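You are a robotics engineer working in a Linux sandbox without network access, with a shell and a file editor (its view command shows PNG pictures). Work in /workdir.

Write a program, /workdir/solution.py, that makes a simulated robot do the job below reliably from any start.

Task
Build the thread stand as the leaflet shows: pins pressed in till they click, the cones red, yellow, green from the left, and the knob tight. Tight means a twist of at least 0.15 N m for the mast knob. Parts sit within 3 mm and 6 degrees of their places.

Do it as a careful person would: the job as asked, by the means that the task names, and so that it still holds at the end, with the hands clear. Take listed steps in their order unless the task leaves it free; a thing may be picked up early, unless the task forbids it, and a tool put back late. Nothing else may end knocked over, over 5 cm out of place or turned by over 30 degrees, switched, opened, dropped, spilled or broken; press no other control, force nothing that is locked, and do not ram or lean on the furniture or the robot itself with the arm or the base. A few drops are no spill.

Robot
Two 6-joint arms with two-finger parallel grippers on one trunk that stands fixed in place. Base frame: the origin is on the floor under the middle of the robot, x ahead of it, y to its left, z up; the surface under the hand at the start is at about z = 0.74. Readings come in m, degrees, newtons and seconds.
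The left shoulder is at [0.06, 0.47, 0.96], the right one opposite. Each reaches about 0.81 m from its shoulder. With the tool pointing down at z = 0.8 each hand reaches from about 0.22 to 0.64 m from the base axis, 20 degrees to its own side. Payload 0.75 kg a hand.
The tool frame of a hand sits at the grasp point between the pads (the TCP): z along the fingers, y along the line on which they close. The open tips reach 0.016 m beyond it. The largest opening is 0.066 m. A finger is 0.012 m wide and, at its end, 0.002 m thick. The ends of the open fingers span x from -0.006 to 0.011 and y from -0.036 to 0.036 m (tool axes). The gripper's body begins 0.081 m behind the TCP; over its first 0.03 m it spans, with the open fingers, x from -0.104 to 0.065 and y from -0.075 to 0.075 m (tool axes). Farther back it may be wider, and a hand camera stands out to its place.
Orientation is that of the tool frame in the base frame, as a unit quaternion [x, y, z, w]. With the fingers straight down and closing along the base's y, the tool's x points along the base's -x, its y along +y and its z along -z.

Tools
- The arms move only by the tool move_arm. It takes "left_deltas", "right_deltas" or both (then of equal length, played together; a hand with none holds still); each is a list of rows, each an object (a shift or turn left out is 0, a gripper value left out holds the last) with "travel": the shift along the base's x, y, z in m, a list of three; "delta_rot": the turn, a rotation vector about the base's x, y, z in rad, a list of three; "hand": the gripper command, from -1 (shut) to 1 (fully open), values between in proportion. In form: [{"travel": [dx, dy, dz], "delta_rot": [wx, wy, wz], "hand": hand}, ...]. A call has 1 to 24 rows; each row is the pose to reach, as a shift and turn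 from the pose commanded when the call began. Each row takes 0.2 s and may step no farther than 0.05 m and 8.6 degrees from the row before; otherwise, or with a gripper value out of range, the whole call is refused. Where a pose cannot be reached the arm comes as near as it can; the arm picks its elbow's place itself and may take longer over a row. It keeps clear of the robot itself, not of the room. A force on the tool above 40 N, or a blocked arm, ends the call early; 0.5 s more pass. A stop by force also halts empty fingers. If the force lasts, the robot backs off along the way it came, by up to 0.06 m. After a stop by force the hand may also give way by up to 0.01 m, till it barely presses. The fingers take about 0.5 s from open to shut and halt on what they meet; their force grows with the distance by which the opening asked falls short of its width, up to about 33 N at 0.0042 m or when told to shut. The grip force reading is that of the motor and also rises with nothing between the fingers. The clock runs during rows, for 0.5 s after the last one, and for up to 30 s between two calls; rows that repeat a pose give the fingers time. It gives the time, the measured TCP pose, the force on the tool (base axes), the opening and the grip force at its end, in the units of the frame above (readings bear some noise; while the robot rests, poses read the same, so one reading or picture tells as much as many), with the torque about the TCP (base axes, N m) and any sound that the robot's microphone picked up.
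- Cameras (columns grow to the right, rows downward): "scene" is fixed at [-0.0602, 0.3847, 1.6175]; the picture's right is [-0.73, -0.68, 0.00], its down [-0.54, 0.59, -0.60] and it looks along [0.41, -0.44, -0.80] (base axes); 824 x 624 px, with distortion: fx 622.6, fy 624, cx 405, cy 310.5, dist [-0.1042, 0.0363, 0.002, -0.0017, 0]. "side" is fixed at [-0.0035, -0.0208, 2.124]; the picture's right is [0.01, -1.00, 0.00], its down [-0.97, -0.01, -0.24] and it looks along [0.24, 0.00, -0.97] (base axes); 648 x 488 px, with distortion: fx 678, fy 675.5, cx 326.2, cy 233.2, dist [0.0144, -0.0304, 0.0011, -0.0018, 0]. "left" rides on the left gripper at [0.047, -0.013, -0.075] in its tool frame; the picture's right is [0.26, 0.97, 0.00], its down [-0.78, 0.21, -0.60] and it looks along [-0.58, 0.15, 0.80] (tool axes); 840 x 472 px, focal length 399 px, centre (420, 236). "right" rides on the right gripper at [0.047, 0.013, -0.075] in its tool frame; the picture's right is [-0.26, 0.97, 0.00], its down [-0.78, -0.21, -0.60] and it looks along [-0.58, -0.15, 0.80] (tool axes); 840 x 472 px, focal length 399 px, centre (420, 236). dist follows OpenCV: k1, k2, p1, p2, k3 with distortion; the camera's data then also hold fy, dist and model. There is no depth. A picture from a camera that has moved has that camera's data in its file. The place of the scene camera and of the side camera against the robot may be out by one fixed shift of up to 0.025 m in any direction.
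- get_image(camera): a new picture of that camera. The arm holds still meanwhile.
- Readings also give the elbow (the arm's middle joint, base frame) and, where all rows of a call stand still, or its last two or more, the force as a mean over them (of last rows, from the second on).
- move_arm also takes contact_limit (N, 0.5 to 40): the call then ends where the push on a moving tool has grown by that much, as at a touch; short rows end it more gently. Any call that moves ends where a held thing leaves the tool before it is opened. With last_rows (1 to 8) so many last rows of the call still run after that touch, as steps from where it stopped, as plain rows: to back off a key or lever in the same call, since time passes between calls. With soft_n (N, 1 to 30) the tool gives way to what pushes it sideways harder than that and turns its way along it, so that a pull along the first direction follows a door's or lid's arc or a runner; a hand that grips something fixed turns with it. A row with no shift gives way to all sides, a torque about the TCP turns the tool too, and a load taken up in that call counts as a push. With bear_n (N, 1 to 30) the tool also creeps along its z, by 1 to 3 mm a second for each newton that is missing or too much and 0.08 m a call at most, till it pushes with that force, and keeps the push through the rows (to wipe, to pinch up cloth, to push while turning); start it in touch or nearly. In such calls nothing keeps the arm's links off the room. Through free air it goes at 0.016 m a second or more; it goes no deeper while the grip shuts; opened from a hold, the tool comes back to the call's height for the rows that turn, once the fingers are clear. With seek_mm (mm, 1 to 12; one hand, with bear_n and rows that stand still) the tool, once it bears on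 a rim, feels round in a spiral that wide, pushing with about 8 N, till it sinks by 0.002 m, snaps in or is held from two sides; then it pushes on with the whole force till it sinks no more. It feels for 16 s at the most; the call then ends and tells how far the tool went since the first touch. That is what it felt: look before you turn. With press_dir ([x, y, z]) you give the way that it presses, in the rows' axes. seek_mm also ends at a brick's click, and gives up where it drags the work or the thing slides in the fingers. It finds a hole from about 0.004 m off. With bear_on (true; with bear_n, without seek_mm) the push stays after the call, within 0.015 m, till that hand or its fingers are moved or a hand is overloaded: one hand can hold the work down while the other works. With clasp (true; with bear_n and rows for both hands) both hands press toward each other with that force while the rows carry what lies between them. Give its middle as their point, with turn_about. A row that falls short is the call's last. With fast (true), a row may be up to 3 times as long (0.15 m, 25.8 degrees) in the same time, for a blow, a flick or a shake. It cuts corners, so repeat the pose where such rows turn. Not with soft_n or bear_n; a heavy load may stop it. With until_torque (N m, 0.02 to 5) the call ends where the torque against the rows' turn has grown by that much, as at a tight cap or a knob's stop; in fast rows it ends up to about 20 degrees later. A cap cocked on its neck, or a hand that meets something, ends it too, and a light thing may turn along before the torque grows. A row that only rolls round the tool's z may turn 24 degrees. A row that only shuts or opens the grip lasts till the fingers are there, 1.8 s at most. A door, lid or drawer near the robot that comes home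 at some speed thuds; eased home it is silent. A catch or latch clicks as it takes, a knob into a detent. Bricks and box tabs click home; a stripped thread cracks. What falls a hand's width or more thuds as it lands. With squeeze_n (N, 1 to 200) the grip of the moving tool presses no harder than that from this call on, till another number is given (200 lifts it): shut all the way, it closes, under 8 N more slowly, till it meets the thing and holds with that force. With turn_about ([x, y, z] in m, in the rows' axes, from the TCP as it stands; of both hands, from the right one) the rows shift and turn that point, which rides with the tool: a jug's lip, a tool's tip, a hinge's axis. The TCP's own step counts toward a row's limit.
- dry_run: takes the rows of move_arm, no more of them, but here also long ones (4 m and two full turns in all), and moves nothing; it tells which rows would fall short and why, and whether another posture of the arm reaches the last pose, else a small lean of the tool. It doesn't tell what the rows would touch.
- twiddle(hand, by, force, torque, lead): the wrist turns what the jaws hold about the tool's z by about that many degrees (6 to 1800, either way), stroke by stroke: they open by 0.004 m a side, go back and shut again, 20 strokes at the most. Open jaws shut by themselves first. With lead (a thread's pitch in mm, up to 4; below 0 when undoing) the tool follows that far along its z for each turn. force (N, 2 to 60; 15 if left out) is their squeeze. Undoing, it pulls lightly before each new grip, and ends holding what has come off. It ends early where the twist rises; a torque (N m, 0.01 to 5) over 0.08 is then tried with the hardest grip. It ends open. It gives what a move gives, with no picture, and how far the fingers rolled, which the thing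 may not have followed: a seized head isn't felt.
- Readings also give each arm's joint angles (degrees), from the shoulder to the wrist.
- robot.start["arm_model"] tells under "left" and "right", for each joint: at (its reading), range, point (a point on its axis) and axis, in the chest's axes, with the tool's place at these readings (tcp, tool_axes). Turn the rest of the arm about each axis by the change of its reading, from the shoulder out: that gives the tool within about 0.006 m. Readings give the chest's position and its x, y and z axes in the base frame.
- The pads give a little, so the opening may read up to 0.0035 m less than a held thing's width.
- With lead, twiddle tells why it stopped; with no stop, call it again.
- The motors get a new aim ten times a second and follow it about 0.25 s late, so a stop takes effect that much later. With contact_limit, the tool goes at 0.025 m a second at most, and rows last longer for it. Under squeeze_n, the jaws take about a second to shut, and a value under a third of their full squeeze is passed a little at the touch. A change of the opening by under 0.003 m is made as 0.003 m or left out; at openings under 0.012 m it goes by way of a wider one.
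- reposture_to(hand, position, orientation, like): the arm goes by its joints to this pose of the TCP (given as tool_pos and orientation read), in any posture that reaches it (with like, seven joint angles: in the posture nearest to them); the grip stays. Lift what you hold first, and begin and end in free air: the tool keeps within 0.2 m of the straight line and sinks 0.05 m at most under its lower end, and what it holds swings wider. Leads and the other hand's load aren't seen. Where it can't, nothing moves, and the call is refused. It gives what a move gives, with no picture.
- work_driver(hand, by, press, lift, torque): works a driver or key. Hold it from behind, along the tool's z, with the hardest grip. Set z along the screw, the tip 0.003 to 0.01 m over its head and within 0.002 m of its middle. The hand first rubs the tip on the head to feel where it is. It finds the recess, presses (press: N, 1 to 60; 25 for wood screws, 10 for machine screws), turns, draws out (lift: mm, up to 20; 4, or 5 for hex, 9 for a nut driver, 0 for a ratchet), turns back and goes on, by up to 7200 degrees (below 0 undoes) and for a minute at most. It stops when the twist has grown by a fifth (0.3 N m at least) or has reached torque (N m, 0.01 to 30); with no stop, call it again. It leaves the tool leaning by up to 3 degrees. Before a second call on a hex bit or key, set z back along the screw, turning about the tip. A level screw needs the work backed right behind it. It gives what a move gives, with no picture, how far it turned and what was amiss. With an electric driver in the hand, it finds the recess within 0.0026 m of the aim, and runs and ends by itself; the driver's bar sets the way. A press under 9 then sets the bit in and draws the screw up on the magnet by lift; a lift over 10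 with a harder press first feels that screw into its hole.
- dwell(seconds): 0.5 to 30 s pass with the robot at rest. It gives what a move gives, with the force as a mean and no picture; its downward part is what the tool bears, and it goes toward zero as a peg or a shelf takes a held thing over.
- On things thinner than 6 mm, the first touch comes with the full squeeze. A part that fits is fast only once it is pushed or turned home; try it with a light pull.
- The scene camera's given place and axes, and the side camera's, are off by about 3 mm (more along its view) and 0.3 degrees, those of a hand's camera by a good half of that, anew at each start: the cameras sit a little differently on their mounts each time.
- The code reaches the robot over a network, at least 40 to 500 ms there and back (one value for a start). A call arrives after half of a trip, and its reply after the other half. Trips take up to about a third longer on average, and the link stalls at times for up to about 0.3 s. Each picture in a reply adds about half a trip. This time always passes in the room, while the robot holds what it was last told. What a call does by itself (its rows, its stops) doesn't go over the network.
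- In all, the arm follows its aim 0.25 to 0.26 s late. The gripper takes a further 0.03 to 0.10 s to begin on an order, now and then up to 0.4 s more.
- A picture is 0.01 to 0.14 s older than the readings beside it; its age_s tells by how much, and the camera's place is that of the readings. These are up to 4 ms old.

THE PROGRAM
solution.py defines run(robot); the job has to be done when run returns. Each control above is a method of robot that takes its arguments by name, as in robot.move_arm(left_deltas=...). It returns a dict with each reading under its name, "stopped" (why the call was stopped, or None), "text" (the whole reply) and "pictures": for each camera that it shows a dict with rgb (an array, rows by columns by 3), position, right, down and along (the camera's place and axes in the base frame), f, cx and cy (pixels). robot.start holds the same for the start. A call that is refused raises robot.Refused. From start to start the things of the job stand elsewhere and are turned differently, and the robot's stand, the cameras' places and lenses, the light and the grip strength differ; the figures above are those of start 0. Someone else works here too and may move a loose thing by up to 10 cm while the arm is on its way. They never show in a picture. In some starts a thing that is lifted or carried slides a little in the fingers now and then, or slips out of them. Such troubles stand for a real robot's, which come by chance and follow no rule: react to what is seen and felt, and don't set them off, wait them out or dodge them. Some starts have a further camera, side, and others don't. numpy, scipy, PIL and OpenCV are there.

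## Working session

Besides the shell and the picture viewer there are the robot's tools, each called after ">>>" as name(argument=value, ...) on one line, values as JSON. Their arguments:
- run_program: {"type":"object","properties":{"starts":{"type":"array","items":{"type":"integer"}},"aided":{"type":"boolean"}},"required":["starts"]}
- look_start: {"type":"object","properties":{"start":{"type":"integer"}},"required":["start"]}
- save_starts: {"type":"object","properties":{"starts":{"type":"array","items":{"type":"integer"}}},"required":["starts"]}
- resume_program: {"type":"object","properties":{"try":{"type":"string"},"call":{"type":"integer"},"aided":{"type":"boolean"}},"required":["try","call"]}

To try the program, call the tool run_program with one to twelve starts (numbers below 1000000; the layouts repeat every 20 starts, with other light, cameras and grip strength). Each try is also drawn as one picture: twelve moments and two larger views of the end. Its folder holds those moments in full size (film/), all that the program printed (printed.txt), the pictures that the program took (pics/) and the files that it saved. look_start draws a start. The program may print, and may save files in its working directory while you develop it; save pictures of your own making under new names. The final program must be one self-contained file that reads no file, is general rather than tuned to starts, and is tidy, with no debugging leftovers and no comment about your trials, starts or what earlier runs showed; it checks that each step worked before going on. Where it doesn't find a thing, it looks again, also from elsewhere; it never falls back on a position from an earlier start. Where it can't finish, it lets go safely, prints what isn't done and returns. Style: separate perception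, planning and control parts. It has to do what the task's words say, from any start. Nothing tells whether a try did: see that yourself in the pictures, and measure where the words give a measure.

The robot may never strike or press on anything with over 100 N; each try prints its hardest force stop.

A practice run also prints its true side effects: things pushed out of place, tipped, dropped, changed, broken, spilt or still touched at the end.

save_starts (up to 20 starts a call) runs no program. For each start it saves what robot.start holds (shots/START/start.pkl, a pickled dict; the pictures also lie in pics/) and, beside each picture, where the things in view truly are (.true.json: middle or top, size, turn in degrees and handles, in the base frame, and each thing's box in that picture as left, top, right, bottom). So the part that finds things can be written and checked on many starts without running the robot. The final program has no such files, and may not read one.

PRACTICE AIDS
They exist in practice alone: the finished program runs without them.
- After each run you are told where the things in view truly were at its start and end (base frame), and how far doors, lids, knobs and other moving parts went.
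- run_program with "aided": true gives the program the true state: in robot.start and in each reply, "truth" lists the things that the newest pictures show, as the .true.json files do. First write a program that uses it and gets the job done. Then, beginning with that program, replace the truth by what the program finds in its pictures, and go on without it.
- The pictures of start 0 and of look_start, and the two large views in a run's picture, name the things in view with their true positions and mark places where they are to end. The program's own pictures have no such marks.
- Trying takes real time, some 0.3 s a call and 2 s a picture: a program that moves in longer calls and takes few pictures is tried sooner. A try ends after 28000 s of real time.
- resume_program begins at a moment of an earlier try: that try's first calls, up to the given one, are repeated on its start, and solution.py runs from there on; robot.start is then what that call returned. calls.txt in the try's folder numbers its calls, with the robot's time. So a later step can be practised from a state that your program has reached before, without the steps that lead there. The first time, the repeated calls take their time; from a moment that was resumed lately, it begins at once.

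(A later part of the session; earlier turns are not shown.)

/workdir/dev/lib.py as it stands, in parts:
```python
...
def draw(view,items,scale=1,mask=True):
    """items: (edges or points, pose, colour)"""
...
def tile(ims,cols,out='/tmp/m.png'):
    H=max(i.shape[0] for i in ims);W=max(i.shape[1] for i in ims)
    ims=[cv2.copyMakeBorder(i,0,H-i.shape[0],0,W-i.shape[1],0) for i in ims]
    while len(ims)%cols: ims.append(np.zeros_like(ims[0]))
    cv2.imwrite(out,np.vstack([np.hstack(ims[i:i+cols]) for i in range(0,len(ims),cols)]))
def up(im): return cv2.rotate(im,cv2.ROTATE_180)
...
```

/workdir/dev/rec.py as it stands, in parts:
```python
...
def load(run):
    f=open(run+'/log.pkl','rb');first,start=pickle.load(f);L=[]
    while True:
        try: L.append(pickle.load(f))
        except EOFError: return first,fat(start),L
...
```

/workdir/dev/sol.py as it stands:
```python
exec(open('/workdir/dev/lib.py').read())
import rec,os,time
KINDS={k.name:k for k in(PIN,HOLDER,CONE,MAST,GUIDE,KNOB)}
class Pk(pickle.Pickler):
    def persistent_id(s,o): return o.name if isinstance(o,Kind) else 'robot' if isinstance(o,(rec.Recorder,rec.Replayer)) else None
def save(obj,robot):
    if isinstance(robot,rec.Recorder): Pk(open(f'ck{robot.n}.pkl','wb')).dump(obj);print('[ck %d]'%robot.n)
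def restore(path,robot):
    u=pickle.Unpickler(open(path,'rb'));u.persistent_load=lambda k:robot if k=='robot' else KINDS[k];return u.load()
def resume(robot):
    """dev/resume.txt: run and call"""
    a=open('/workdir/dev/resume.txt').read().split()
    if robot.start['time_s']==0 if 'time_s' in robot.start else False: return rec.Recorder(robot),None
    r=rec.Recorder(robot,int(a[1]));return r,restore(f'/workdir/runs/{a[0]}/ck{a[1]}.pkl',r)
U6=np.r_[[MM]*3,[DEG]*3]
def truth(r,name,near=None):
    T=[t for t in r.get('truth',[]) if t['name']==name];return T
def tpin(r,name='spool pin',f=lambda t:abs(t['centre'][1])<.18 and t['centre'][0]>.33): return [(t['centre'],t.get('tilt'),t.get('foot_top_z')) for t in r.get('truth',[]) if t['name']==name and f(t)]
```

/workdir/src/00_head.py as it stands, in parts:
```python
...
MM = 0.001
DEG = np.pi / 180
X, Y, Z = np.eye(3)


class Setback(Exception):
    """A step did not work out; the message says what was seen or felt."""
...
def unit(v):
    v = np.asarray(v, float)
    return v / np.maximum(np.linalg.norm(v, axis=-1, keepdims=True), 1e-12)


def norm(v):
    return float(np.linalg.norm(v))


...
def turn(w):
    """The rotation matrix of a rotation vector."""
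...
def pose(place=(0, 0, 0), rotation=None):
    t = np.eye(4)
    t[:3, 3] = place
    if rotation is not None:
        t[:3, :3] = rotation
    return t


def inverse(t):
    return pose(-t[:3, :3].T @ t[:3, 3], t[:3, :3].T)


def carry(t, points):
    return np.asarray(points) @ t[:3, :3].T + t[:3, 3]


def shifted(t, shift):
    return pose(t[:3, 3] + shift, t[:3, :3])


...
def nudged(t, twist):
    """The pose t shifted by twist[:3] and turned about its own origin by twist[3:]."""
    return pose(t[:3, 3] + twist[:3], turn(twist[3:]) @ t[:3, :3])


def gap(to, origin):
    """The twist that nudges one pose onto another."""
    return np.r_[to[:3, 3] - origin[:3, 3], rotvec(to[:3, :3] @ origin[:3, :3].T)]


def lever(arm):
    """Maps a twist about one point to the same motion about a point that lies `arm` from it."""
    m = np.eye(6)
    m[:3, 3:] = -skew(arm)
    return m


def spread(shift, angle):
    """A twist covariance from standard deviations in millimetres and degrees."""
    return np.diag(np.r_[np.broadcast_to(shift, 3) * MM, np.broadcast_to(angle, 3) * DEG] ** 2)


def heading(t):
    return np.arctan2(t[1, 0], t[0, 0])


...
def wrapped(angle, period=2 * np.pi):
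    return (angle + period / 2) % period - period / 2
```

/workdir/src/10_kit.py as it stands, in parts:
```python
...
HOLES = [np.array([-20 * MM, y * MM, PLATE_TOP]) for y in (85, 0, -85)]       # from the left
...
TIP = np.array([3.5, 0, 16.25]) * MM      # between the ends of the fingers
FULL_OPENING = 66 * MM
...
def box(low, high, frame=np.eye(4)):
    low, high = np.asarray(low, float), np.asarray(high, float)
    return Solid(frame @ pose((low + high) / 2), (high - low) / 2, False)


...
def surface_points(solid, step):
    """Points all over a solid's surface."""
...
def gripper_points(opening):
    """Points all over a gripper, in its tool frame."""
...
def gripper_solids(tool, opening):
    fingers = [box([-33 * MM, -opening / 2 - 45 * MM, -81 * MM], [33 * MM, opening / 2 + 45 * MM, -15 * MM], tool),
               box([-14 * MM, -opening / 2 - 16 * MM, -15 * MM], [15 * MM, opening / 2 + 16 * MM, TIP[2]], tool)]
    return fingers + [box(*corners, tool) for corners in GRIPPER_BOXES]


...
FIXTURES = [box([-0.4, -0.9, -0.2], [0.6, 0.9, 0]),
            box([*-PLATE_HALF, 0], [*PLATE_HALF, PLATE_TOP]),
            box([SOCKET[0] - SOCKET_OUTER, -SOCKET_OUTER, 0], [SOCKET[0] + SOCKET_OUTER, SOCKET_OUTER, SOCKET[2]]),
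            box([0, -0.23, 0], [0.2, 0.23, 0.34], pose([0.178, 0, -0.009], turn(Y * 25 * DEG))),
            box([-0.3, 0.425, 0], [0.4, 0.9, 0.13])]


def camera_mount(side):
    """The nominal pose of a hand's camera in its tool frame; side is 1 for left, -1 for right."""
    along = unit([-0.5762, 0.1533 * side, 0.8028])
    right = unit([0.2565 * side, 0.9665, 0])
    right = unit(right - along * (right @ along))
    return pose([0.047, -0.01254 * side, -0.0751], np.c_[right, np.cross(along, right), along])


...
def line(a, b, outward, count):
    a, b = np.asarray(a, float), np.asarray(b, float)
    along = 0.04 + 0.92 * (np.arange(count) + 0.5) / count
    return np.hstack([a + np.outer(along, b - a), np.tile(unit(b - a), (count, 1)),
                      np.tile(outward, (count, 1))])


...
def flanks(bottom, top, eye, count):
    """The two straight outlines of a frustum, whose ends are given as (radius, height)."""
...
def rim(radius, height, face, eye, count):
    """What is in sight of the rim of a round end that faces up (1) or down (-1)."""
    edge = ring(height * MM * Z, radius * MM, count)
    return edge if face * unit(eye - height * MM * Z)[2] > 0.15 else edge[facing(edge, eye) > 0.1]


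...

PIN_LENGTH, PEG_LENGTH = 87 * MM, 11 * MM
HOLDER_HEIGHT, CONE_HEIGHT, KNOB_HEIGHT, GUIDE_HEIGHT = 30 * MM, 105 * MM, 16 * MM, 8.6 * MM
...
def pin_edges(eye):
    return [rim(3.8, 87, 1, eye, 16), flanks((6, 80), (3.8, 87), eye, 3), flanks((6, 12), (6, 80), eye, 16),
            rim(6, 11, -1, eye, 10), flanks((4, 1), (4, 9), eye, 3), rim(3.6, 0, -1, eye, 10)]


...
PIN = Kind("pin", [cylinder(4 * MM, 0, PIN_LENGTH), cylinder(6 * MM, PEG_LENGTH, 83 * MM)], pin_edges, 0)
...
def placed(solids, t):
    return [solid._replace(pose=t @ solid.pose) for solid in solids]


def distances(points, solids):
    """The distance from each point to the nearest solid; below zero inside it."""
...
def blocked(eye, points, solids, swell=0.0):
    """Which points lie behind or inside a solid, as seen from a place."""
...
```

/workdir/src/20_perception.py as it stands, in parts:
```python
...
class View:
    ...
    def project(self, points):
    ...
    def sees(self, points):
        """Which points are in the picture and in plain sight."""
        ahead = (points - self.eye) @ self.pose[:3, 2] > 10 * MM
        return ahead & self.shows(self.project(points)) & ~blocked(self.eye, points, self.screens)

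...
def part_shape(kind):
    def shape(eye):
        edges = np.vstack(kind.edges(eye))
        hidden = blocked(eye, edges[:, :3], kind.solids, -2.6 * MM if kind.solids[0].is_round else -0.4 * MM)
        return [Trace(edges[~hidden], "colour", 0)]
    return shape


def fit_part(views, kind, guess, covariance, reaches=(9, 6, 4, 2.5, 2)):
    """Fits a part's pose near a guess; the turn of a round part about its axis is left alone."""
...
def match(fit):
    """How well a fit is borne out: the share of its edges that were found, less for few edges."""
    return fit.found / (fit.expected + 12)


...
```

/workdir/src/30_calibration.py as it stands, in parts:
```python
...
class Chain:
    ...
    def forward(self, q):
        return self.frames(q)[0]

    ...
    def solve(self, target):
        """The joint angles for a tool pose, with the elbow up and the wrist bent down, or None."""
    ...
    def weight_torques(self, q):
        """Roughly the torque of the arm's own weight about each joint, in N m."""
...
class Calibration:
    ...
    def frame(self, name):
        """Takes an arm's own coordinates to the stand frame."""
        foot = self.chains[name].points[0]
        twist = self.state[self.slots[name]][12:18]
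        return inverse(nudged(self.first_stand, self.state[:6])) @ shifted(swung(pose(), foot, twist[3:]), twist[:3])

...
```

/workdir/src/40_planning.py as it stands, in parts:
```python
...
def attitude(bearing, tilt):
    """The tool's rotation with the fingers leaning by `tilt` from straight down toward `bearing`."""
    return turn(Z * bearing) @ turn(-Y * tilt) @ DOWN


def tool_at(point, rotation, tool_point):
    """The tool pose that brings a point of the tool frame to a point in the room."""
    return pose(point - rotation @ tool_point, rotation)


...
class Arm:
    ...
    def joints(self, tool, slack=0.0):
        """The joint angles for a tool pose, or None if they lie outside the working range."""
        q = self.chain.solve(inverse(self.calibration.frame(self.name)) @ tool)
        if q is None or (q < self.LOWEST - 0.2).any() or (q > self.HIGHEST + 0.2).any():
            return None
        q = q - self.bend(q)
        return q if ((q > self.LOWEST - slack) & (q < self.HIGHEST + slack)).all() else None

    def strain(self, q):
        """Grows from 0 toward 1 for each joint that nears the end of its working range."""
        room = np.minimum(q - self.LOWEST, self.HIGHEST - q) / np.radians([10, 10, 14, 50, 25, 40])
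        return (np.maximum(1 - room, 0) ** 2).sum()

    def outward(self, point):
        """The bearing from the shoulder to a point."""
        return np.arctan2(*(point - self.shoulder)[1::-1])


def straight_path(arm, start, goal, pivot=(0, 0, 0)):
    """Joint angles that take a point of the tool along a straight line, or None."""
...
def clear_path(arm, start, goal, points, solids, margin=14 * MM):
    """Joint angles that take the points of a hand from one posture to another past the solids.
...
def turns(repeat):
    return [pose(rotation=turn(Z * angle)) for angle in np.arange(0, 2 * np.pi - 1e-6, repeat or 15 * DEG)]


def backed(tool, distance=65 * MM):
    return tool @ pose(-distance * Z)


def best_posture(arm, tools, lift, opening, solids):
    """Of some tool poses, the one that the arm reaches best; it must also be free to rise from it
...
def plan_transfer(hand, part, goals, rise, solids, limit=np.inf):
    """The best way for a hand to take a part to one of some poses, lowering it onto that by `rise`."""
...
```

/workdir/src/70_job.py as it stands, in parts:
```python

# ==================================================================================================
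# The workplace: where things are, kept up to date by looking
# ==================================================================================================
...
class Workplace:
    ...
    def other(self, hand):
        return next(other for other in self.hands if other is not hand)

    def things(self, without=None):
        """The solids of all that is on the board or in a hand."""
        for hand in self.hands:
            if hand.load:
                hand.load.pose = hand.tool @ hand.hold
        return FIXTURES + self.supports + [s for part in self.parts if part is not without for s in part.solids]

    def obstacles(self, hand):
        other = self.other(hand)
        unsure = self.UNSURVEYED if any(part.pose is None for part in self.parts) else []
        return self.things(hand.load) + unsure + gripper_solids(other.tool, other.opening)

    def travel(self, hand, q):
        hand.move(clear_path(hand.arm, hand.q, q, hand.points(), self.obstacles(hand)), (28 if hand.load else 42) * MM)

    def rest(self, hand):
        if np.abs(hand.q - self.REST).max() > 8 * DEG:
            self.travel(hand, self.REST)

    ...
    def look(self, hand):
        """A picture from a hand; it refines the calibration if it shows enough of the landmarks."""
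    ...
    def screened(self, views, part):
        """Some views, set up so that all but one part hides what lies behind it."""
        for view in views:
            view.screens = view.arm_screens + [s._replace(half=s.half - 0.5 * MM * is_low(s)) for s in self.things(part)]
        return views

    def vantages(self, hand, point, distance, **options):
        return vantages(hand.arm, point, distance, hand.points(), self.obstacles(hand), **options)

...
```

View /tmp/m.png

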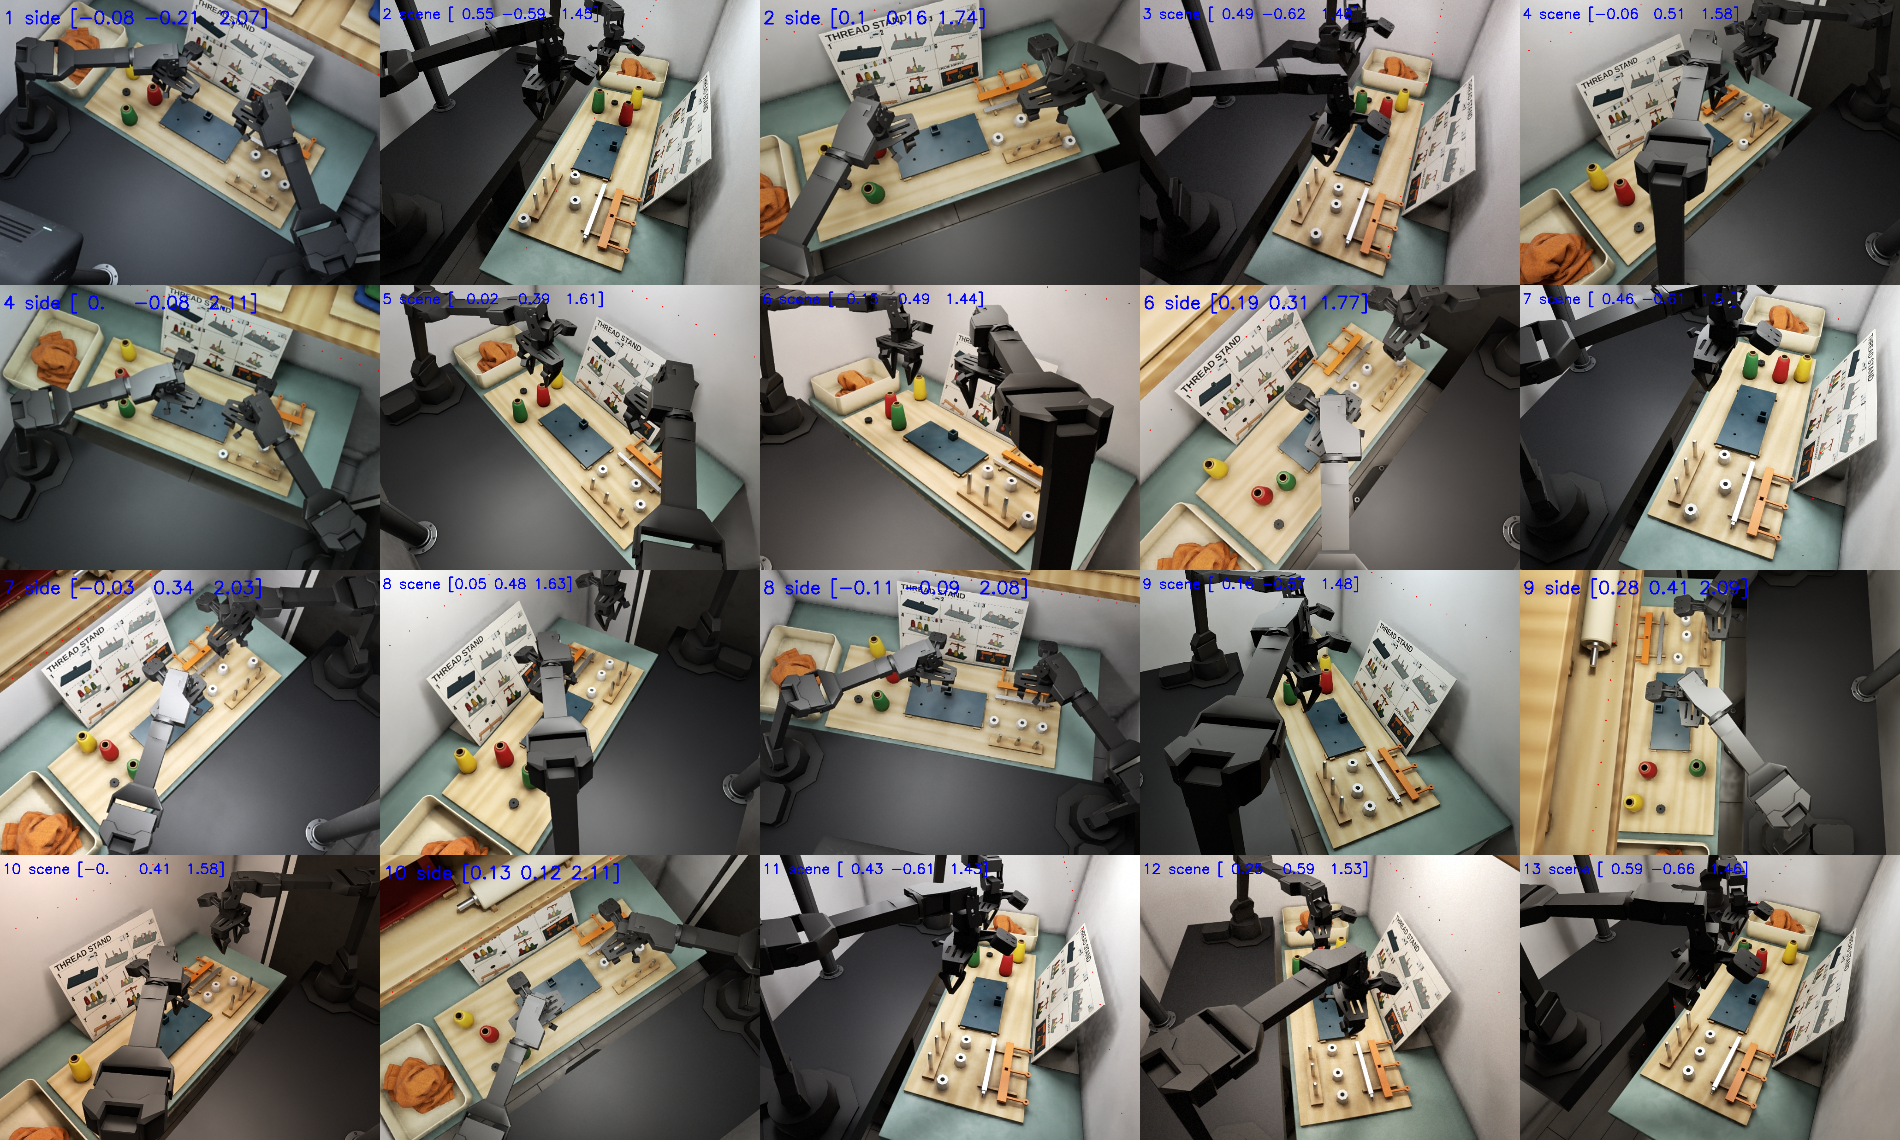

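```bash
cd /workdir; cat > src/50_control.py <<'E'


# ==================================================================================================
# Control
# ==================================================================================================

class Link:
    """Makes the calls to the robot, and keeps its latest readings and the sounds that it heard."""

    def __init__(self, robot):
        self.robot, self.reading, self.sounds = robot, robot.start, []

    def ask(self, tool, **arguments):
        try:
            reply = getattr(self.robot, tool)(**arguments)
        except self.robot.Refused as refusal:
            raise Setback(f"the robot refused a call: {refusal}") from refusal
        if reply.get("heard"):
            self.sounds.append(reply["heard"])
        return reply

    def call(self, tool, **arguments):
        self.reading = self.ask(tool, **arguments)
        return self.reading

    def picture(self, camera):
        return self.ask("get_image", camera=camera)["pictures"][camera]

    def heard(self, *words):
        return any(word in sound for sound in self.sounds for word in words)


class Hand:
    """Moves one arm. Its joints trail their commands by a play that depends on the way they last
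    turned, so the commands lead by as much, and what is left is taken out by the readings."""

    PLAY = np.radians([0.13, 0.28, 0.22, 0.21, 0.16, 0.17])
    PLAY_BY_LOAD = np.radians([0, 0.065, 0.03, 0, 0, 0])  # these three for each N m
    SAG_BY_LOAD = np.radians([0, 0.16, 0.1, 0, 0, 0])
    GIVE = np.radians([1.2, 0.22, 0.25, 5.5, 1.5, 5.5])
    FINE = (0.5, 0.5, 1.2, 0.7, 0.7, 1.0)                 # tolerances in millimetres and degrees
    ROUGH = (1.2, 1.2, 2.5, 1.2, 1.2, 2.0)

    def __init__(self, link, arm):
        self.link, self.arm, self.name, self.chain = link, arm, arm.name, arm.chain
        self.rebase(np.zeros(6))
        self.load, self.hold = None, None                 # the part in the fingers, and its pose in the tool frame

    @property
    def q(self):
        """The joint angles, refined by the tool's place, which is read more finely."""
        q = np.radians(self.link.reading[f"{self.name}_joint angles"])[JOINTS]
        slope = self.chain.slope(q)[:3]
        miss = self.link.reading[f"{self.name}_tool_pos"] - self.chain.forward(q)[:3, 3]
        return q + slope.T @ np.linalg.solve(slope @ slope.T + 0.03 * np.eye(3), miss)

    @property
    def tool(self):
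        return self.arm.tool(self.q)

    @property
    def opening(self):
        return self.link.reading[f"{self.name}_width"]

    @property
    def force(self):
        """How hard the tool bears down, in newtons."""
        reading = self.link.reading
        return reading.get(f"{self.name}_mean force", reading[f"{self.name}_wrist_force"])[2]

    def points(self):
        """Points all over the gripper and its load, in the tool frame."""
        solids = placed(self.load.kind.solids, self.hold) if self.load else []
        return np.vstack([gripper_points(self.opening)] + [surface_points(solid, 12 * MM) for solid in solids])

    def miss(self, goal, point):
        """The twist that a point of the tool still has to make to reach a tool pose."""
        return gap(goal @ pose(point), self.tool @ pose(point))

    def command(self, q, play):
        torques = self.chain.weight_torques(q)
        return q + (self.PLAY + self.PLAY_BY_LOAD * np.abs(torques)) * play - self.SAG_BY_LOAD * torques

    def rebase(self, play):
        """Takes the robot's standing command to be the one that holds the arm where it is."""
        self.play = play
        self.aim = self.chain.forward(self.command(self.q, play))

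    def send(self, commands, **options):
        """Plays joint commands as rows, and waits on the last; a stop is a setback."""
        poses = [self.aim]
        for command in commands:
            last = poses[-1]
            twist = gap(self.chain.forward(command), last)
            pieces = int(1 + max(norm(twist[:3]) / 0.048, norm(twist[3:]) / (8.4 * DEG)))
            poses += [nudged(last, twist * (i + 1) / pieces) for i in range(pieces)]
        poses.append(poses[-1])
        for first in range(1, len(poses), 24):
            batch = poses[first:first + 24]
            twists = [gap(t, self.aim) for t in batch]
            rows = [{"travel": twist[:3].tolist(), "delta_rot": twist[3:].tolist()} for twist in twists]
            stopped = self.link.call("move_arm", **{f"{self.name}_deltas": rows}, **options)["stopped"]
            self.aim = batch[-1]
            if stopped:
                self.rebase(np.zeros(6))
                raise Stopped(f"the {self.name} arm {stopped}")

    # ---- through free air ----

    def timed(self, path, step):
        """Resamples a joint path into rows of about `step`, with a gentle start and end."""
        tools = [self.chain.forward(q) for q in path]
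        twists = np.array([gap(b, a) for a, b in zip(tools, tools[1:])])
        lengths = np.maximum(np.linalg.norm(twists[:, :3], axis=1), 0.28 * np.linalg.norm(twists[:, 3:], axis=1))
        run = np.r_[0, np.cumsum(lengths + 1e-9)]
        count = int(np.ceil(run[-1] / step + (2 if run[-1] > step else 0)))
        pace = np.cumsum([min(i + 1, count - i, 3) for i in range(count)])
        return np.array([np.interp(run[-1] * pace / pace[-1], run, angles) for angles in np.transpose(path)]).T

    def move(self, path, step=30 * MM, **options):
        """Runs through a joint path from the present posture."""
        if path is None:
            raise Setback(f"the {self.name} arm has no way to its goal")
        last, play, commands = self.q, self.play, []
        for q in self.timed([last, *path], step):
            play, last = np.where(np.abs(q - last) > 0.01 * DEG, np.sign(q - last), play), q
            commands.append(self.command(q, play))
        self.send(commands, **options)
        self.rebase(play)

    def glide(self, goal, step=12 * MM, **options):
        """Moves the tool along a straight line."""
        self.move(straight_path(self.arm, self.tool, goal), step, **options)

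    # ---- by small steps ----

    def nudge(self, goal, point, tolerance=FINE, push=None):
        """One small step of a point of the tool toward its goal.

        Only the joints that help are turned; the others rest in the middle of their play. With
        `push` the tool may be in touch, and bears down by so many newtons more.
        """
        q, scale = self.q, TWIST_UNITS * tolerance
        slope = np.kron(np.eye(2), self.arm.calibration.frame(self.name)[:3, :3]) @ self.chain.slope(q, point)
        miss, options = self.miss(goal, point) / scale, []
        for subset in range(64):
            used = slope / scale[:, None] * ((subset >> np.arange(6)) & 1)
            change = np.linalg.solve(used.T @ used + np.eye(6) / (3 * DEG) ** 2, used.T @ miss)
            options.append((norm(miss - used @ change) ** 2 + norm(used * 0.02 * DEG) ** 2, change))
        change = min(options, key=lambda option: option[0])[1]
        self.play = np.sign(change)
        if push is not None:
            self.play[1] = 1
        command = self.command(q + change, self.play) - self.GIVE * slope[2] * (push or 0)
        self.send([command])
        short = (q + change - self.q) * (change != 0)
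        if push is not None:
            short -= np.linalg.solve(slope, [0, 0, slope[2] @ short, 0, 0, 0])
        self.aim = self.chain.forward(command - 0.45 * short)

    def settle(self, goal, point=TIP, tolerance=FINE):
        """Trims the posture till a point of the tool is at its goal; the limits ease with each try."""
        for tries in range(14):
            if np.abs(self.miss(goal, point) / TWIST_UNITS / tolerance).max() < 1 + 0.12 * tries:
                return
            self.nudge(goal, point, tolerance)
        raise Setback(f"the {self.name} arm does not come to its goal")

    def height(self, goal, point):
        return -self.miss(goal, point)[2]

    def lower(self, goal, point, floor, stride=3 * MM, lag=4.5 * MM):
        """Lowers a point of the tool over its goal till it rests on something or has come down to
        a height `floor` over it; returns the height reached. `lag` limits how hard it bears."""
        aim = height = self.height(goal, point)
        stalls = 0
        while height > floor and stalls < 2:
            aim = max(aim - stride, height - max(lag, stride))
            self.nudge(shifted(goal, aim * Z), point, push=0)
            before, height = height, self.height(goal, point)
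            print("      lower", (self.miss(goal, point) / TWIST_UNITS)[:3], self.force)  # DEBUG
            stalls = stalls + 1 if before - height < 0.4 * MM and aim < before - 0.9 * lag else 0
            if before - height < 0.5 * stride:
                stride = min(stride, lag)
        return height

    def press(self, goal, point, forces):
        """Bears down with some forces in turn, keeping a point over its goal, till a click is heard."""
        self.link.sounds.clear()
        push = 3.0
        for force in forces:
            push += np.clip(force - self.force, 0, 9)
            self.nudge(shifted(goal, self.height(goal, point) * Z), point, push=push)
            print("      press", (self.miss(goal, point) / TWIST_UNITS)[:3], round(push), self.force, self.link.sounds)  # DEBUG
            if self.link.heard("snap", "click"):
                return True
        return False

    def ease(self):
        """Takes the load off the tool where it stands."""
        self.play = np.zeros(6)
        self.send([self.command(self.q, self.play)])

    def set_fingers(self, opening, squeeze=200):
        row = {"hand": float(np.clip(2 * opening / FULL_OPENING - 1, -1, 1))}
        self.link.call("move_arm", **{f"{self.name}_deltas": [row, row]}, squeeze_n=squeeze)
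E
python3 - <<'E'
import re
s=open('src/00_head.py').read()
s=s.replace("X, Y, Z = np.eye(3)\n","X, Y, Z = np.eye(3)\nTWIST_UNITS = np.repeat([MM, DEG], 3)\n")
s=s.replace('''# ==================================================================================================
# Geometry''','''class Stopped(Setback):
    """The robot ended a move early."""


# ==================================================================================================
# Geometry''')
open('src/00_head.py','w').write(s)
s=open('src/10_kit.py').read()
s=s.replace("PIN_LENGTH, PEG_LENGTH = 87 * MM, 11 * MM","PIN_LENGTH, PEG_LENGTH = 87 * MM, 10.3 * MM")
s=s.replace("rim(6, 11, -1, eye, 10), flanks((4, 1), (4, 9), eye, 3), rim(3.6, 0, -1, eye, 10)]","rim(6, 10.3, -1, eye, 10), flanks((3.8, 2), (3.8, 9), eye, 3), rim(3, 0, -1, eye, 8)]")
s=s.replace('''def camera_mount(side):''','''PLATFORM = box([-0.4, -0.7, 0], [0.196, 0.7, 0.835])      # the robot's own, in its base frame


def camera_mount(side):''')
s=s.replace('''            box([-0.3, 0.425, 0], [0.4, 0.9, 0.13])]


PLATFORM''','''            box([-0.3, 0.425, 0], [0.4, 0.9, 0.13])]
PLATFORM''')
open('src/10_kit.py','w').write(s)
s=open('src/70_job.py').read()
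s=s.replace('''        return FIXTURES + self.supports + [s for part in self.parts if part is not without for s in part.solids]
''','''        return self.fixtures() + self.supports + [s for part in self.parts if part is not without for s in part.solids]
''')
s=s.replace('''    def things(self, without=None):''','''    def fixtures(self):
        return FIXTURES + placed([PLATFORM], self.calibration.frame("left"))

    def things(self, without=None):''')
open('src/70_job.py','w').write(s)
E
cat > src/80_steps.py <<'E'


# ==================================================================================================
# Handling parts
# ==================================================================================================

HOVER = 12 * MM                           # over the height at which a part would first touch

# Where a part is to end, by how much it is lowered onto that from the first touch, what it is
# put on, and whether it may sit turned about its axis.
Seat = namedtuple("Seat", "pose depth base repeat")


def seat_poses(seat):
    return [seat.pose @ t for t in turns(seat.repeat)]


def aligned(seat, near):
    """The way of sitting in a seat that is nearest to a pose."""
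    angle = heading(inverse(seat.pose) @ near)
    return seat.pose @ pose(rotation=turn(Z * (angle - wrapped(angle, seat.repeat) if seat.repeat else angle)))


def choose_transfer(work, parts, seat, limit=np.inf):
    """The best hand, part and grasp for bringing one of some parts to a seat."""
    best = None
    for part in parts:
        solids = [s for s in work.things(part)]
        for hand in sorted(work.hands, key=lambda hand: norm(hand.arm.shoulder - part.place)):
            best = plan_transfer(hand, part, seat_poses(seat), seat.depth + HOVER, solids, limit) or best
            limit = limit if best is None else best.cost
    return best


def sight(work, views, part, doubt, least=0.4):
    """Finds a part near where it is thought to be, and notes its pose."""
    fit = fit_part(work.screened(views, part), part.kind, part.pose, doubt, (12, 8, 5, 3, 2))
    print("   sight", part.name, round(match(fit), 2), fit.expected, gap(fit.pose, part.pose) / TWIST_UNITS, [v.is_placed for v in views])  # DEBUG
    show(views, part.kind, fit.pose)  # DEBUG
    if match(fit) < least:
        raise Setback(f"the {part.name} is not where it should be")
    part.pose = fit.pose


def pick(work, transfer):
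    """Takes a close look at a part, grips it and lifts it."""
    hand, part, grasp = transfer.hand, transfer.part, transfer.grasp
    in_part = inverse(part.pose) @ transfer.pick
    work.rest(work.other(hand))
    hand.set_fingers(FULL_OPENING)
    work.travel(hand, hand.arm.joints(backed(transfer.pick), 3 * DEG))
    sight(work, [work.look(hand)], part, spread([2, 2, 0.4], [0.3, 0.3, 2]))
    tool = part.pose @ in_part
    hand.set_fingers(grasp.opening)
    hand.glide(backed(tool, 55 * MM))
    hand.settle(backed(tool, 55 * MM), tolerance=hand.ROUGH)
    hand.glide(backed(tool, 2 * MM))
    hand.settle(tool, tolerance=(0.8, 0.8, 1, 1, 1, 1.5))
    hand.ease()
    hand.set_fingers(0, SQUEEZE.get(part.kind.name, 200))
    print("   width", hand.opening, "hold err", gap(inverse(hand.tool) @ part.pose, inverse(in_part)) / TWIST_UNITS)  # DEBUG
    if not -5 * MM < hand.opening - grasp.width < 4 * MM:
        raise Setback(f"the fingers closed to {hand.opening / MM:.0f} mm on the {part.name}")
    hold = inverse(hand.tool) @ part.pose
    hand.load, hand.hold = part, shifted(hold, (inverse(in_part) - hold)[1, 3] * Y)
    hand.glide(shifted(hand.tool, LIFT * Z), 7 * MM)


SQUEEZE = {"cone": 20}


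def watch(work, hand, targets, tools, count=2):
    """Pictures by the other hand, from different sides, of some points beside a hand's working poses."""
    watcher = work.other(hand)
    watcher.set_fingers(FULL_OPENING)
    swollen = [s._replace(half=s.half + 12 * MM) for tool in tools for s in gripper_solids(tool, FULL_OPENING)]
    body = gripper_solids(tools[0], hand.opening)
    screens = [s._replace(half=s.half - 2 * MM) for s in work.things(hand.load) + body[:1] + body[2:]]
    screens = [s for s in screens if distances(targets, [s]).min() > 0]
    middle, across, sights, views = np.mean(targets, axis=0), tools[0][:3, 1], [], []

    def merit(v):
        way = unit(middle - v.eye)
        flat = unit(way[:2])
        fresh = 1 - abs(flat @ sights[0]) ** 2 if sights else abs(flat @ unit(across[:2]))
        return (3 * np.mean(~blocked(v.eye, targets, screens)) + 1.5 * fresh - 1.2 * abs(way[2] + 0.3)
                - 5 * norm(middle - v.eye) - watcher.arm.strain(v.q))

    choice = [v for distance in (0.17, 0.21, 0.26, 0.33) for v in vantages(
        watcher.arm, middle, distance, watcher.points(), work.things() + swollen, (0, 15, 30, 45))]
    for _ in range(count):
        for best in sorted(choice, key=merit, reverse=True)[:8]:
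            path = clear_path(watcher.arm, watcher.q, best.q, watcher.points(), work.obstacles(watcher))
            if path is not None:
                watcher.move(path, 42 * MM)
                views.append(work.look(watcher))
                sights.append(unit((middle - best.eye)[:2]))
                break
    if not views:
        raise Setback(f"the {watcher.name} hand finds no place to watch from")
    return views


def bring(work, hand, seat, tool):
    """Carries a part to over its seat, and measures how it lies in the fingers."""
    part, hover = hand.load, shifted(tool, (seat.depth + HOVER) * Z)
    work.travel(hand, hand.arm.joints(hover, 3 * DEG))
    mouth = seat.pose[:3, 3] + seat.depth * Z
    targets = mouth + np.outer([1, 6, 14, 22, 30], Z) * MM
    views = watch(work, hand, targets, [hover, tool, backed(tool)]) + [work.look(hand)]
    at_pinch = np.kron(np.eye(2), hand.tool[:3, :3])
    to_part = lever(part.place - carry(hand.tool, PINCH)) @ at_pinch
    sight(work, views, part, to_part @ spread([3, 0.6, 3], [1.2, 5, 1.2]) @ to_part.T)
    hand.hold = inverse(hand.tool) @ part.pose
    return views


def search_offsets():
    """Level offsets around a place, the nearest first."""
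    return [np.zeros(3)] + [0.75 * MM * np.sqrt(i) * turn(Z * 2.4 * i) @ X for i in range(1, 12)]


def enter(hand, seat, lead):
    """Lowers a held part by `lead` past the first touch, trying beside the spot if it meets a rim.

    Returns the tool pose for the seated part.
    """
    point, target = hand.hold[:3, 3], aligned(seat, hand.tool @ hand.hold) @ inverse(hand.hold)
    for offset in search_offsets():
        goal = shifted(target, offset)
        above = shifted(goal, (seat.depth + 3 * MM) * Z)
        if abs(hand.height(above, point)) > 5 * MM:
            hand.glide(shifted(above, 1.5 * MM * Z), 6 * MM)
        hand.settle(above, point)
        print("    peck", offset / MM, hand.miss(above, point) / TWIST_UNITS)  # DEBUG
        if hand.lower(goal, point, seat.depth - lead) < seat.depth - lead:
            return goal
        hand.ease()
    raise Setback(f"the {hand.load.name} does not go on")


def let_go(work, hand, opening):
    """Opens the fingers and backs them off the part."""
    part = hand.load
    hand.ease()
    part.pose, hand.load = hand.tool @ hand.hold, None
    hand.set_fingers(opening)
    hand.glide(backed(hand.tool))
    hand.set_fingers(FULL_OPENING)


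def inspect(work, hand, part, guess):
    """Measures a part that has just been let go, with both hands' cameras."""
    part.pose = guess
    sight(work, [work.look(h) for h in work.hands], part, spread(2, 2.5))
    return gap(part.pose, guess)


def press_home(work, pin, seat):
    """Presses on the top of a pin with shut fingertips till it clicks."""
    top = carry(pin.pose, PIN_LENGTH * Z)
    options = []
    for hand in work.hands:
        for tilt in np.radians([0, 8, 15, 22, 30]):
            point = TIP + 4 * MM * X * min(tilt / (8 * DEG), 1)
            tool = tool_at(top, attitude(hand.arm.outward(top), tilt), point)
            posture = best_posture(hand.arm, [tool], HOVER, 0, work.things(pin))
            if posture:
                options.append((posture.cost + (tilt / (20 * DEG)) ** 2, hand, tool, point))
    _, hand, tool, point = min(options, key=lambda option: option[0])
    work.rest(work.other(hand))
    hand.set_fingers(0)
    work.travel(hand, hand.arm.joints(shifted(tool, 20 * MM * Z), 3 * DEG))
    hand.glide(shifted(tool, 4.5 * MM * Z), 6 * MM)
    hand.settle(shifted(tool, 3 * MM * Z), point)
    if abs(hand.lower(tool, point, -2.5 * MM, lag=3.5 * MM)) > 2.5 * MM:
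        raise Setback("the fingertips missed the top of the pin")
    upright = shifted(hand.tool, (seat.pose[:3, 3] - top) * [1, 1, 0])
    clicked = hand.press(upright, point, (12, 18, 23, 27, 31, 34, 36))
    hand.glide(shifted(hand.tool, 30 * MM * Z), 8 * MM)
    hand.set_fingers(FULL_OPENING)
    return clicked


def fit_pin(work, transfer, seat):
    hand, pin = transfer.hand, transfer.part
    goal = enter(hand, seat, 2.7 * MM)
    hand.lower(goal, PINCH, 5.5 * MM)
    clicked = hand.press(goal, PINCH, (11, 16))
    let_go(work, hand, transfer.grasp.opening)
    inspect(work, hand, pin, shifted(aligned(seat, pin.pose), (0 if clicked else 4.5) * MM * Z))
    if not clicked and not press_home(work, pin, seat):
        raise Setback("the pin did not click")


def slide_on(work, transfer, seat):
    hand = transfer.hand
    goal = enter(hand, seat, 8 * MM)
    height = hand.lower(goal, hand.hold[:3, 3], -4 * MM, 7 * MM, 6 * MM)
    print("   seated at", height / MM)  # DEBUG
    let_go(work, hand, transfer.grasp.opening)
E
cat >> dev/lib.py <<'E'
_shown=[0]
def show(views,kind,t):
    """saves crops of the views with the fitted outline"""
    ims=[]
    for v in views:
        e=part_shape(kind)(carry(inverse(t),v.eye))[0].edges
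        if not len(e): continue
        u=v.project(carry(t,e[:,:3]));s=v.sees(carry(t,e[:,:3]))
        im=draw(v,[(e[s],t,(0,0,255)),(e[~s],t,(255,128,0))],2,False)
        lo=np.clip(2*u.min(0)-70,0,2*v.size-80).astype(int);hi=np.clip(2*u.max(0)+70,lo+80,2*v.size).astype(int)
        c=up(im[lo[1]:hi[1],lo[0]:hi[0]]);k=min(400/c.shape[0],500/c.shape[1]);ims.append(cv2.resize(c,None,fx=k,fy=k,interpolation=cv2.INTER_AREA))
    if ims and 'runs' in os.getcwd(): _shown[0]+=1;tile(ims,len(ims),'s%03d.jpg'%_shown[0])
import os
E
cat > dev/exp.py <<'E'
import sys;sys.path.insert(0,'/workdir/dev')
from sol import *
def run(robot):
    robot,w=resume(robot);w.link.sounds=[]
    for h in w.hands: h.rebase(h.play)
    pins=[]
    for hole in HOLES:
        seat=Seat(pose(hole-PEG_LENGTH*Z),PEG_LENGTH,None,0)
        tr=choose_transfer(w,[p for p in w.parts if p.kind is PIN and not p.is_fitted],seat)
        print(tr.part.name,tr.hand.name,round(tr.cost,2),round(tr.grasp.cost,2),tr.hand.arm.joints(tr.place)/DEG)
        pick(w,tr);bring(w,tr.hand,seat,tr.place);fit_pin(w,tr,seat);tr.part.pose=seat.pose;tr.part.is_fitted=True;pins.append(tr.part)
        print(tpin(w.link.reading));save((w,pins),robot)
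E
echo "010_start0 43" > dev/resume.txt
```

```text
(no output)
```

>>> resume_program(try="010_start0", call=43, aided=true)

```text
start 0: the program crashed; ended at 181 s after 65 calls; force stops 0; side effects: cs pin0 is still touched; picture: runs/020_start0/film.png
truly, at the start (base frame, m): cone holder middle [0.345, -0.22, 0.764], turned -90.0 degrees; serger cone middle [0.412, 0.172, 0.801], turned -51.0 degrees; cone holder middle [0.383, -0.287, 0.764], turned 86.0 degrees; serger cone middle [0.518, 0.277, 0.801], turned 43.0 degrees; cone holder middle [0.345, -0.36, 0.764], turned -90.0 degrees; serger cone middle [0.29, 0.2, 0.801], turned -90.0 degrees; square mast middle [0.43, -0.288, 0.766], turned 2.0 degrees; thread guide middle [0.509, -0.285, 0.763], turned 90.0 degrees; spool pin middle [0.27, -0.22, 0.795], turned -90.0 degrees; spool pin middle [0.27, -0.28, 0.795], turned -90.0 degrees; spool pin middle [0.27, -0.34, 0.795], turned -90.0 degrees; mast knob middle [0.262, 0.267, 0.757], turned 21.0 degrees; stand base middle [0.372, -0.02, 0.772], turned -90.0 degrees; cone stand board middle [0.38, -0.02, 0.751], turned -90.0 degrees; thread stand leaflet middle [0.625, -0.02, 0.883], turned -90.0 degrees
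truly, at the end (base frame, m): cone holder middle [0.345, -0.22, 0.764], turned -90.0 degrees; serger cone middle [0.412, 0.172, 0.801], turned -51.0 degrees; cone holder middle [0.383, -0.287, 0.764], turned 86.0 degrees; serger cone middle [0.518, 0.277, 0.801], turned 43.0 degrees; cone holder middle [0.345, -0.36, 0.764], turned -90.0 degrees; serger cone middle [0.29, 0.2, 0.801], turned -90.0 degrees; square mast middle [0.43, -0.288, 0.766], turned -3.0 degrees; thread guide middle [0.509, -0.285, 0.763], turned 90.0 degrees; spool pin middle [0.35, 0.061, 0.801], turned 4.0 degrees; spool pin middle [0.27, -0.28, 0.795], turned -90.0 degrees; spool pin middle [0.27, -0.34, 0.795], turned -90.0 degrees; mast knob middle [0.262, 0.267, 0.757], turned 21.0 degrees; stand base middle [0.372, -0.02, 0.772], turned -90.0 degrees; cone stand board middle [0.38, -0.02, 0.751], turned -90.0 degrees; thread stand leaflet middle [0.625, -0.02, 0.883], turned -90.0 degrees
pin right 0.44 0.36 [59.49 53.07 55.4   2.81 58.99  2.52]
   sight pin 0.7 54 [-0.26  0.53 -0.24  0.12 -0.16  0.  ] [False]
   width 0.0106 hold err [ 0.35  1.24 -1.12 -0.17  0.03 -0.1 ]
   sight pin 0.69 103 [ 0.07  0.6  -0.02  0.23  0.08 -0.  ] [True, True, True]
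    peck [0. 0. 0.] [-0.13 -0.57 -0.54 -0.13 -0.24  0.22]
      lower [ -1.73  -1.72 -13.21] 2.8
      lower [ 0.3  -0.13 -9.85] 1.5
      lower [-0.18 -1.54 -9.69] 6.1
      lower [-0.38 -1.88 -8.53] 5.1
      lower [-0.59 -2.26 -8.26] 5.9
      lower [-0.55 -2.22 -8.03] 7.2
    peck [-0.55  0.51  0.  ] [ 0.19 -0.09 -0.35 -0.19  0.02  0.34]
      lower [ -0.53  -1.21 -13.48] 2.2
      lower [ -1.38  -1.05 -12.13] 2.7
      lower [ 0.39  0.72 -9.65] 1.7
      lower [ 0.22  0.56 -9.08] 4.7
      lower [ 0.22  0.6  -8.9 ] 5.1
      lower [ 0.13  0.36 -8.64] 5.4
    peck [ 0.09 -1.06  0.  ] [ 0.12  0.48  0.61  0.26 -0.33  0.24]
      lower [ 0.86 -0.21 -8.17] 3.7
      lower [ 1.   -0.25 -7.37] 0.9
      lower [ 1.1  -0.27 -7.3 ] 0.6
      lower [ 1.02 -0.39 -7.37] 2.1
      lower [ 1.19 -0.35 -7.36] 0.6
      press [ 2.63  2.44 -4.66] 12 8.6 []
      press [ 2.36  2.71 -3.5 ] 19 21.9 []
   sight pin 0.61 118 [-0.85 -0.86  0.09  1.04 -0.01 -0.  ] [True, True]
      lower [ 0.55 -0.48  0.13] 1.8
      lower [-0.96  1.55  1.46] 3.0
      lower [-0.54  0.65  3.76] 1.6
Traceback (most recent call last):
  File "<string>", line 11, in run
  File "/workdir/src/80_steps.py", line 192, in fit_pin
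    if not clicked and not press_home(work, pin, seat):
                           ~~~~~~~~~~^^^^^^^^^^^^^^^^^
  File "/workdir/src/80_steps.py", line 177, in press_home
    raise Setback("the fingertips missed the top of the pin")
sol.Setback: the fingertips missed the top of the pin
```

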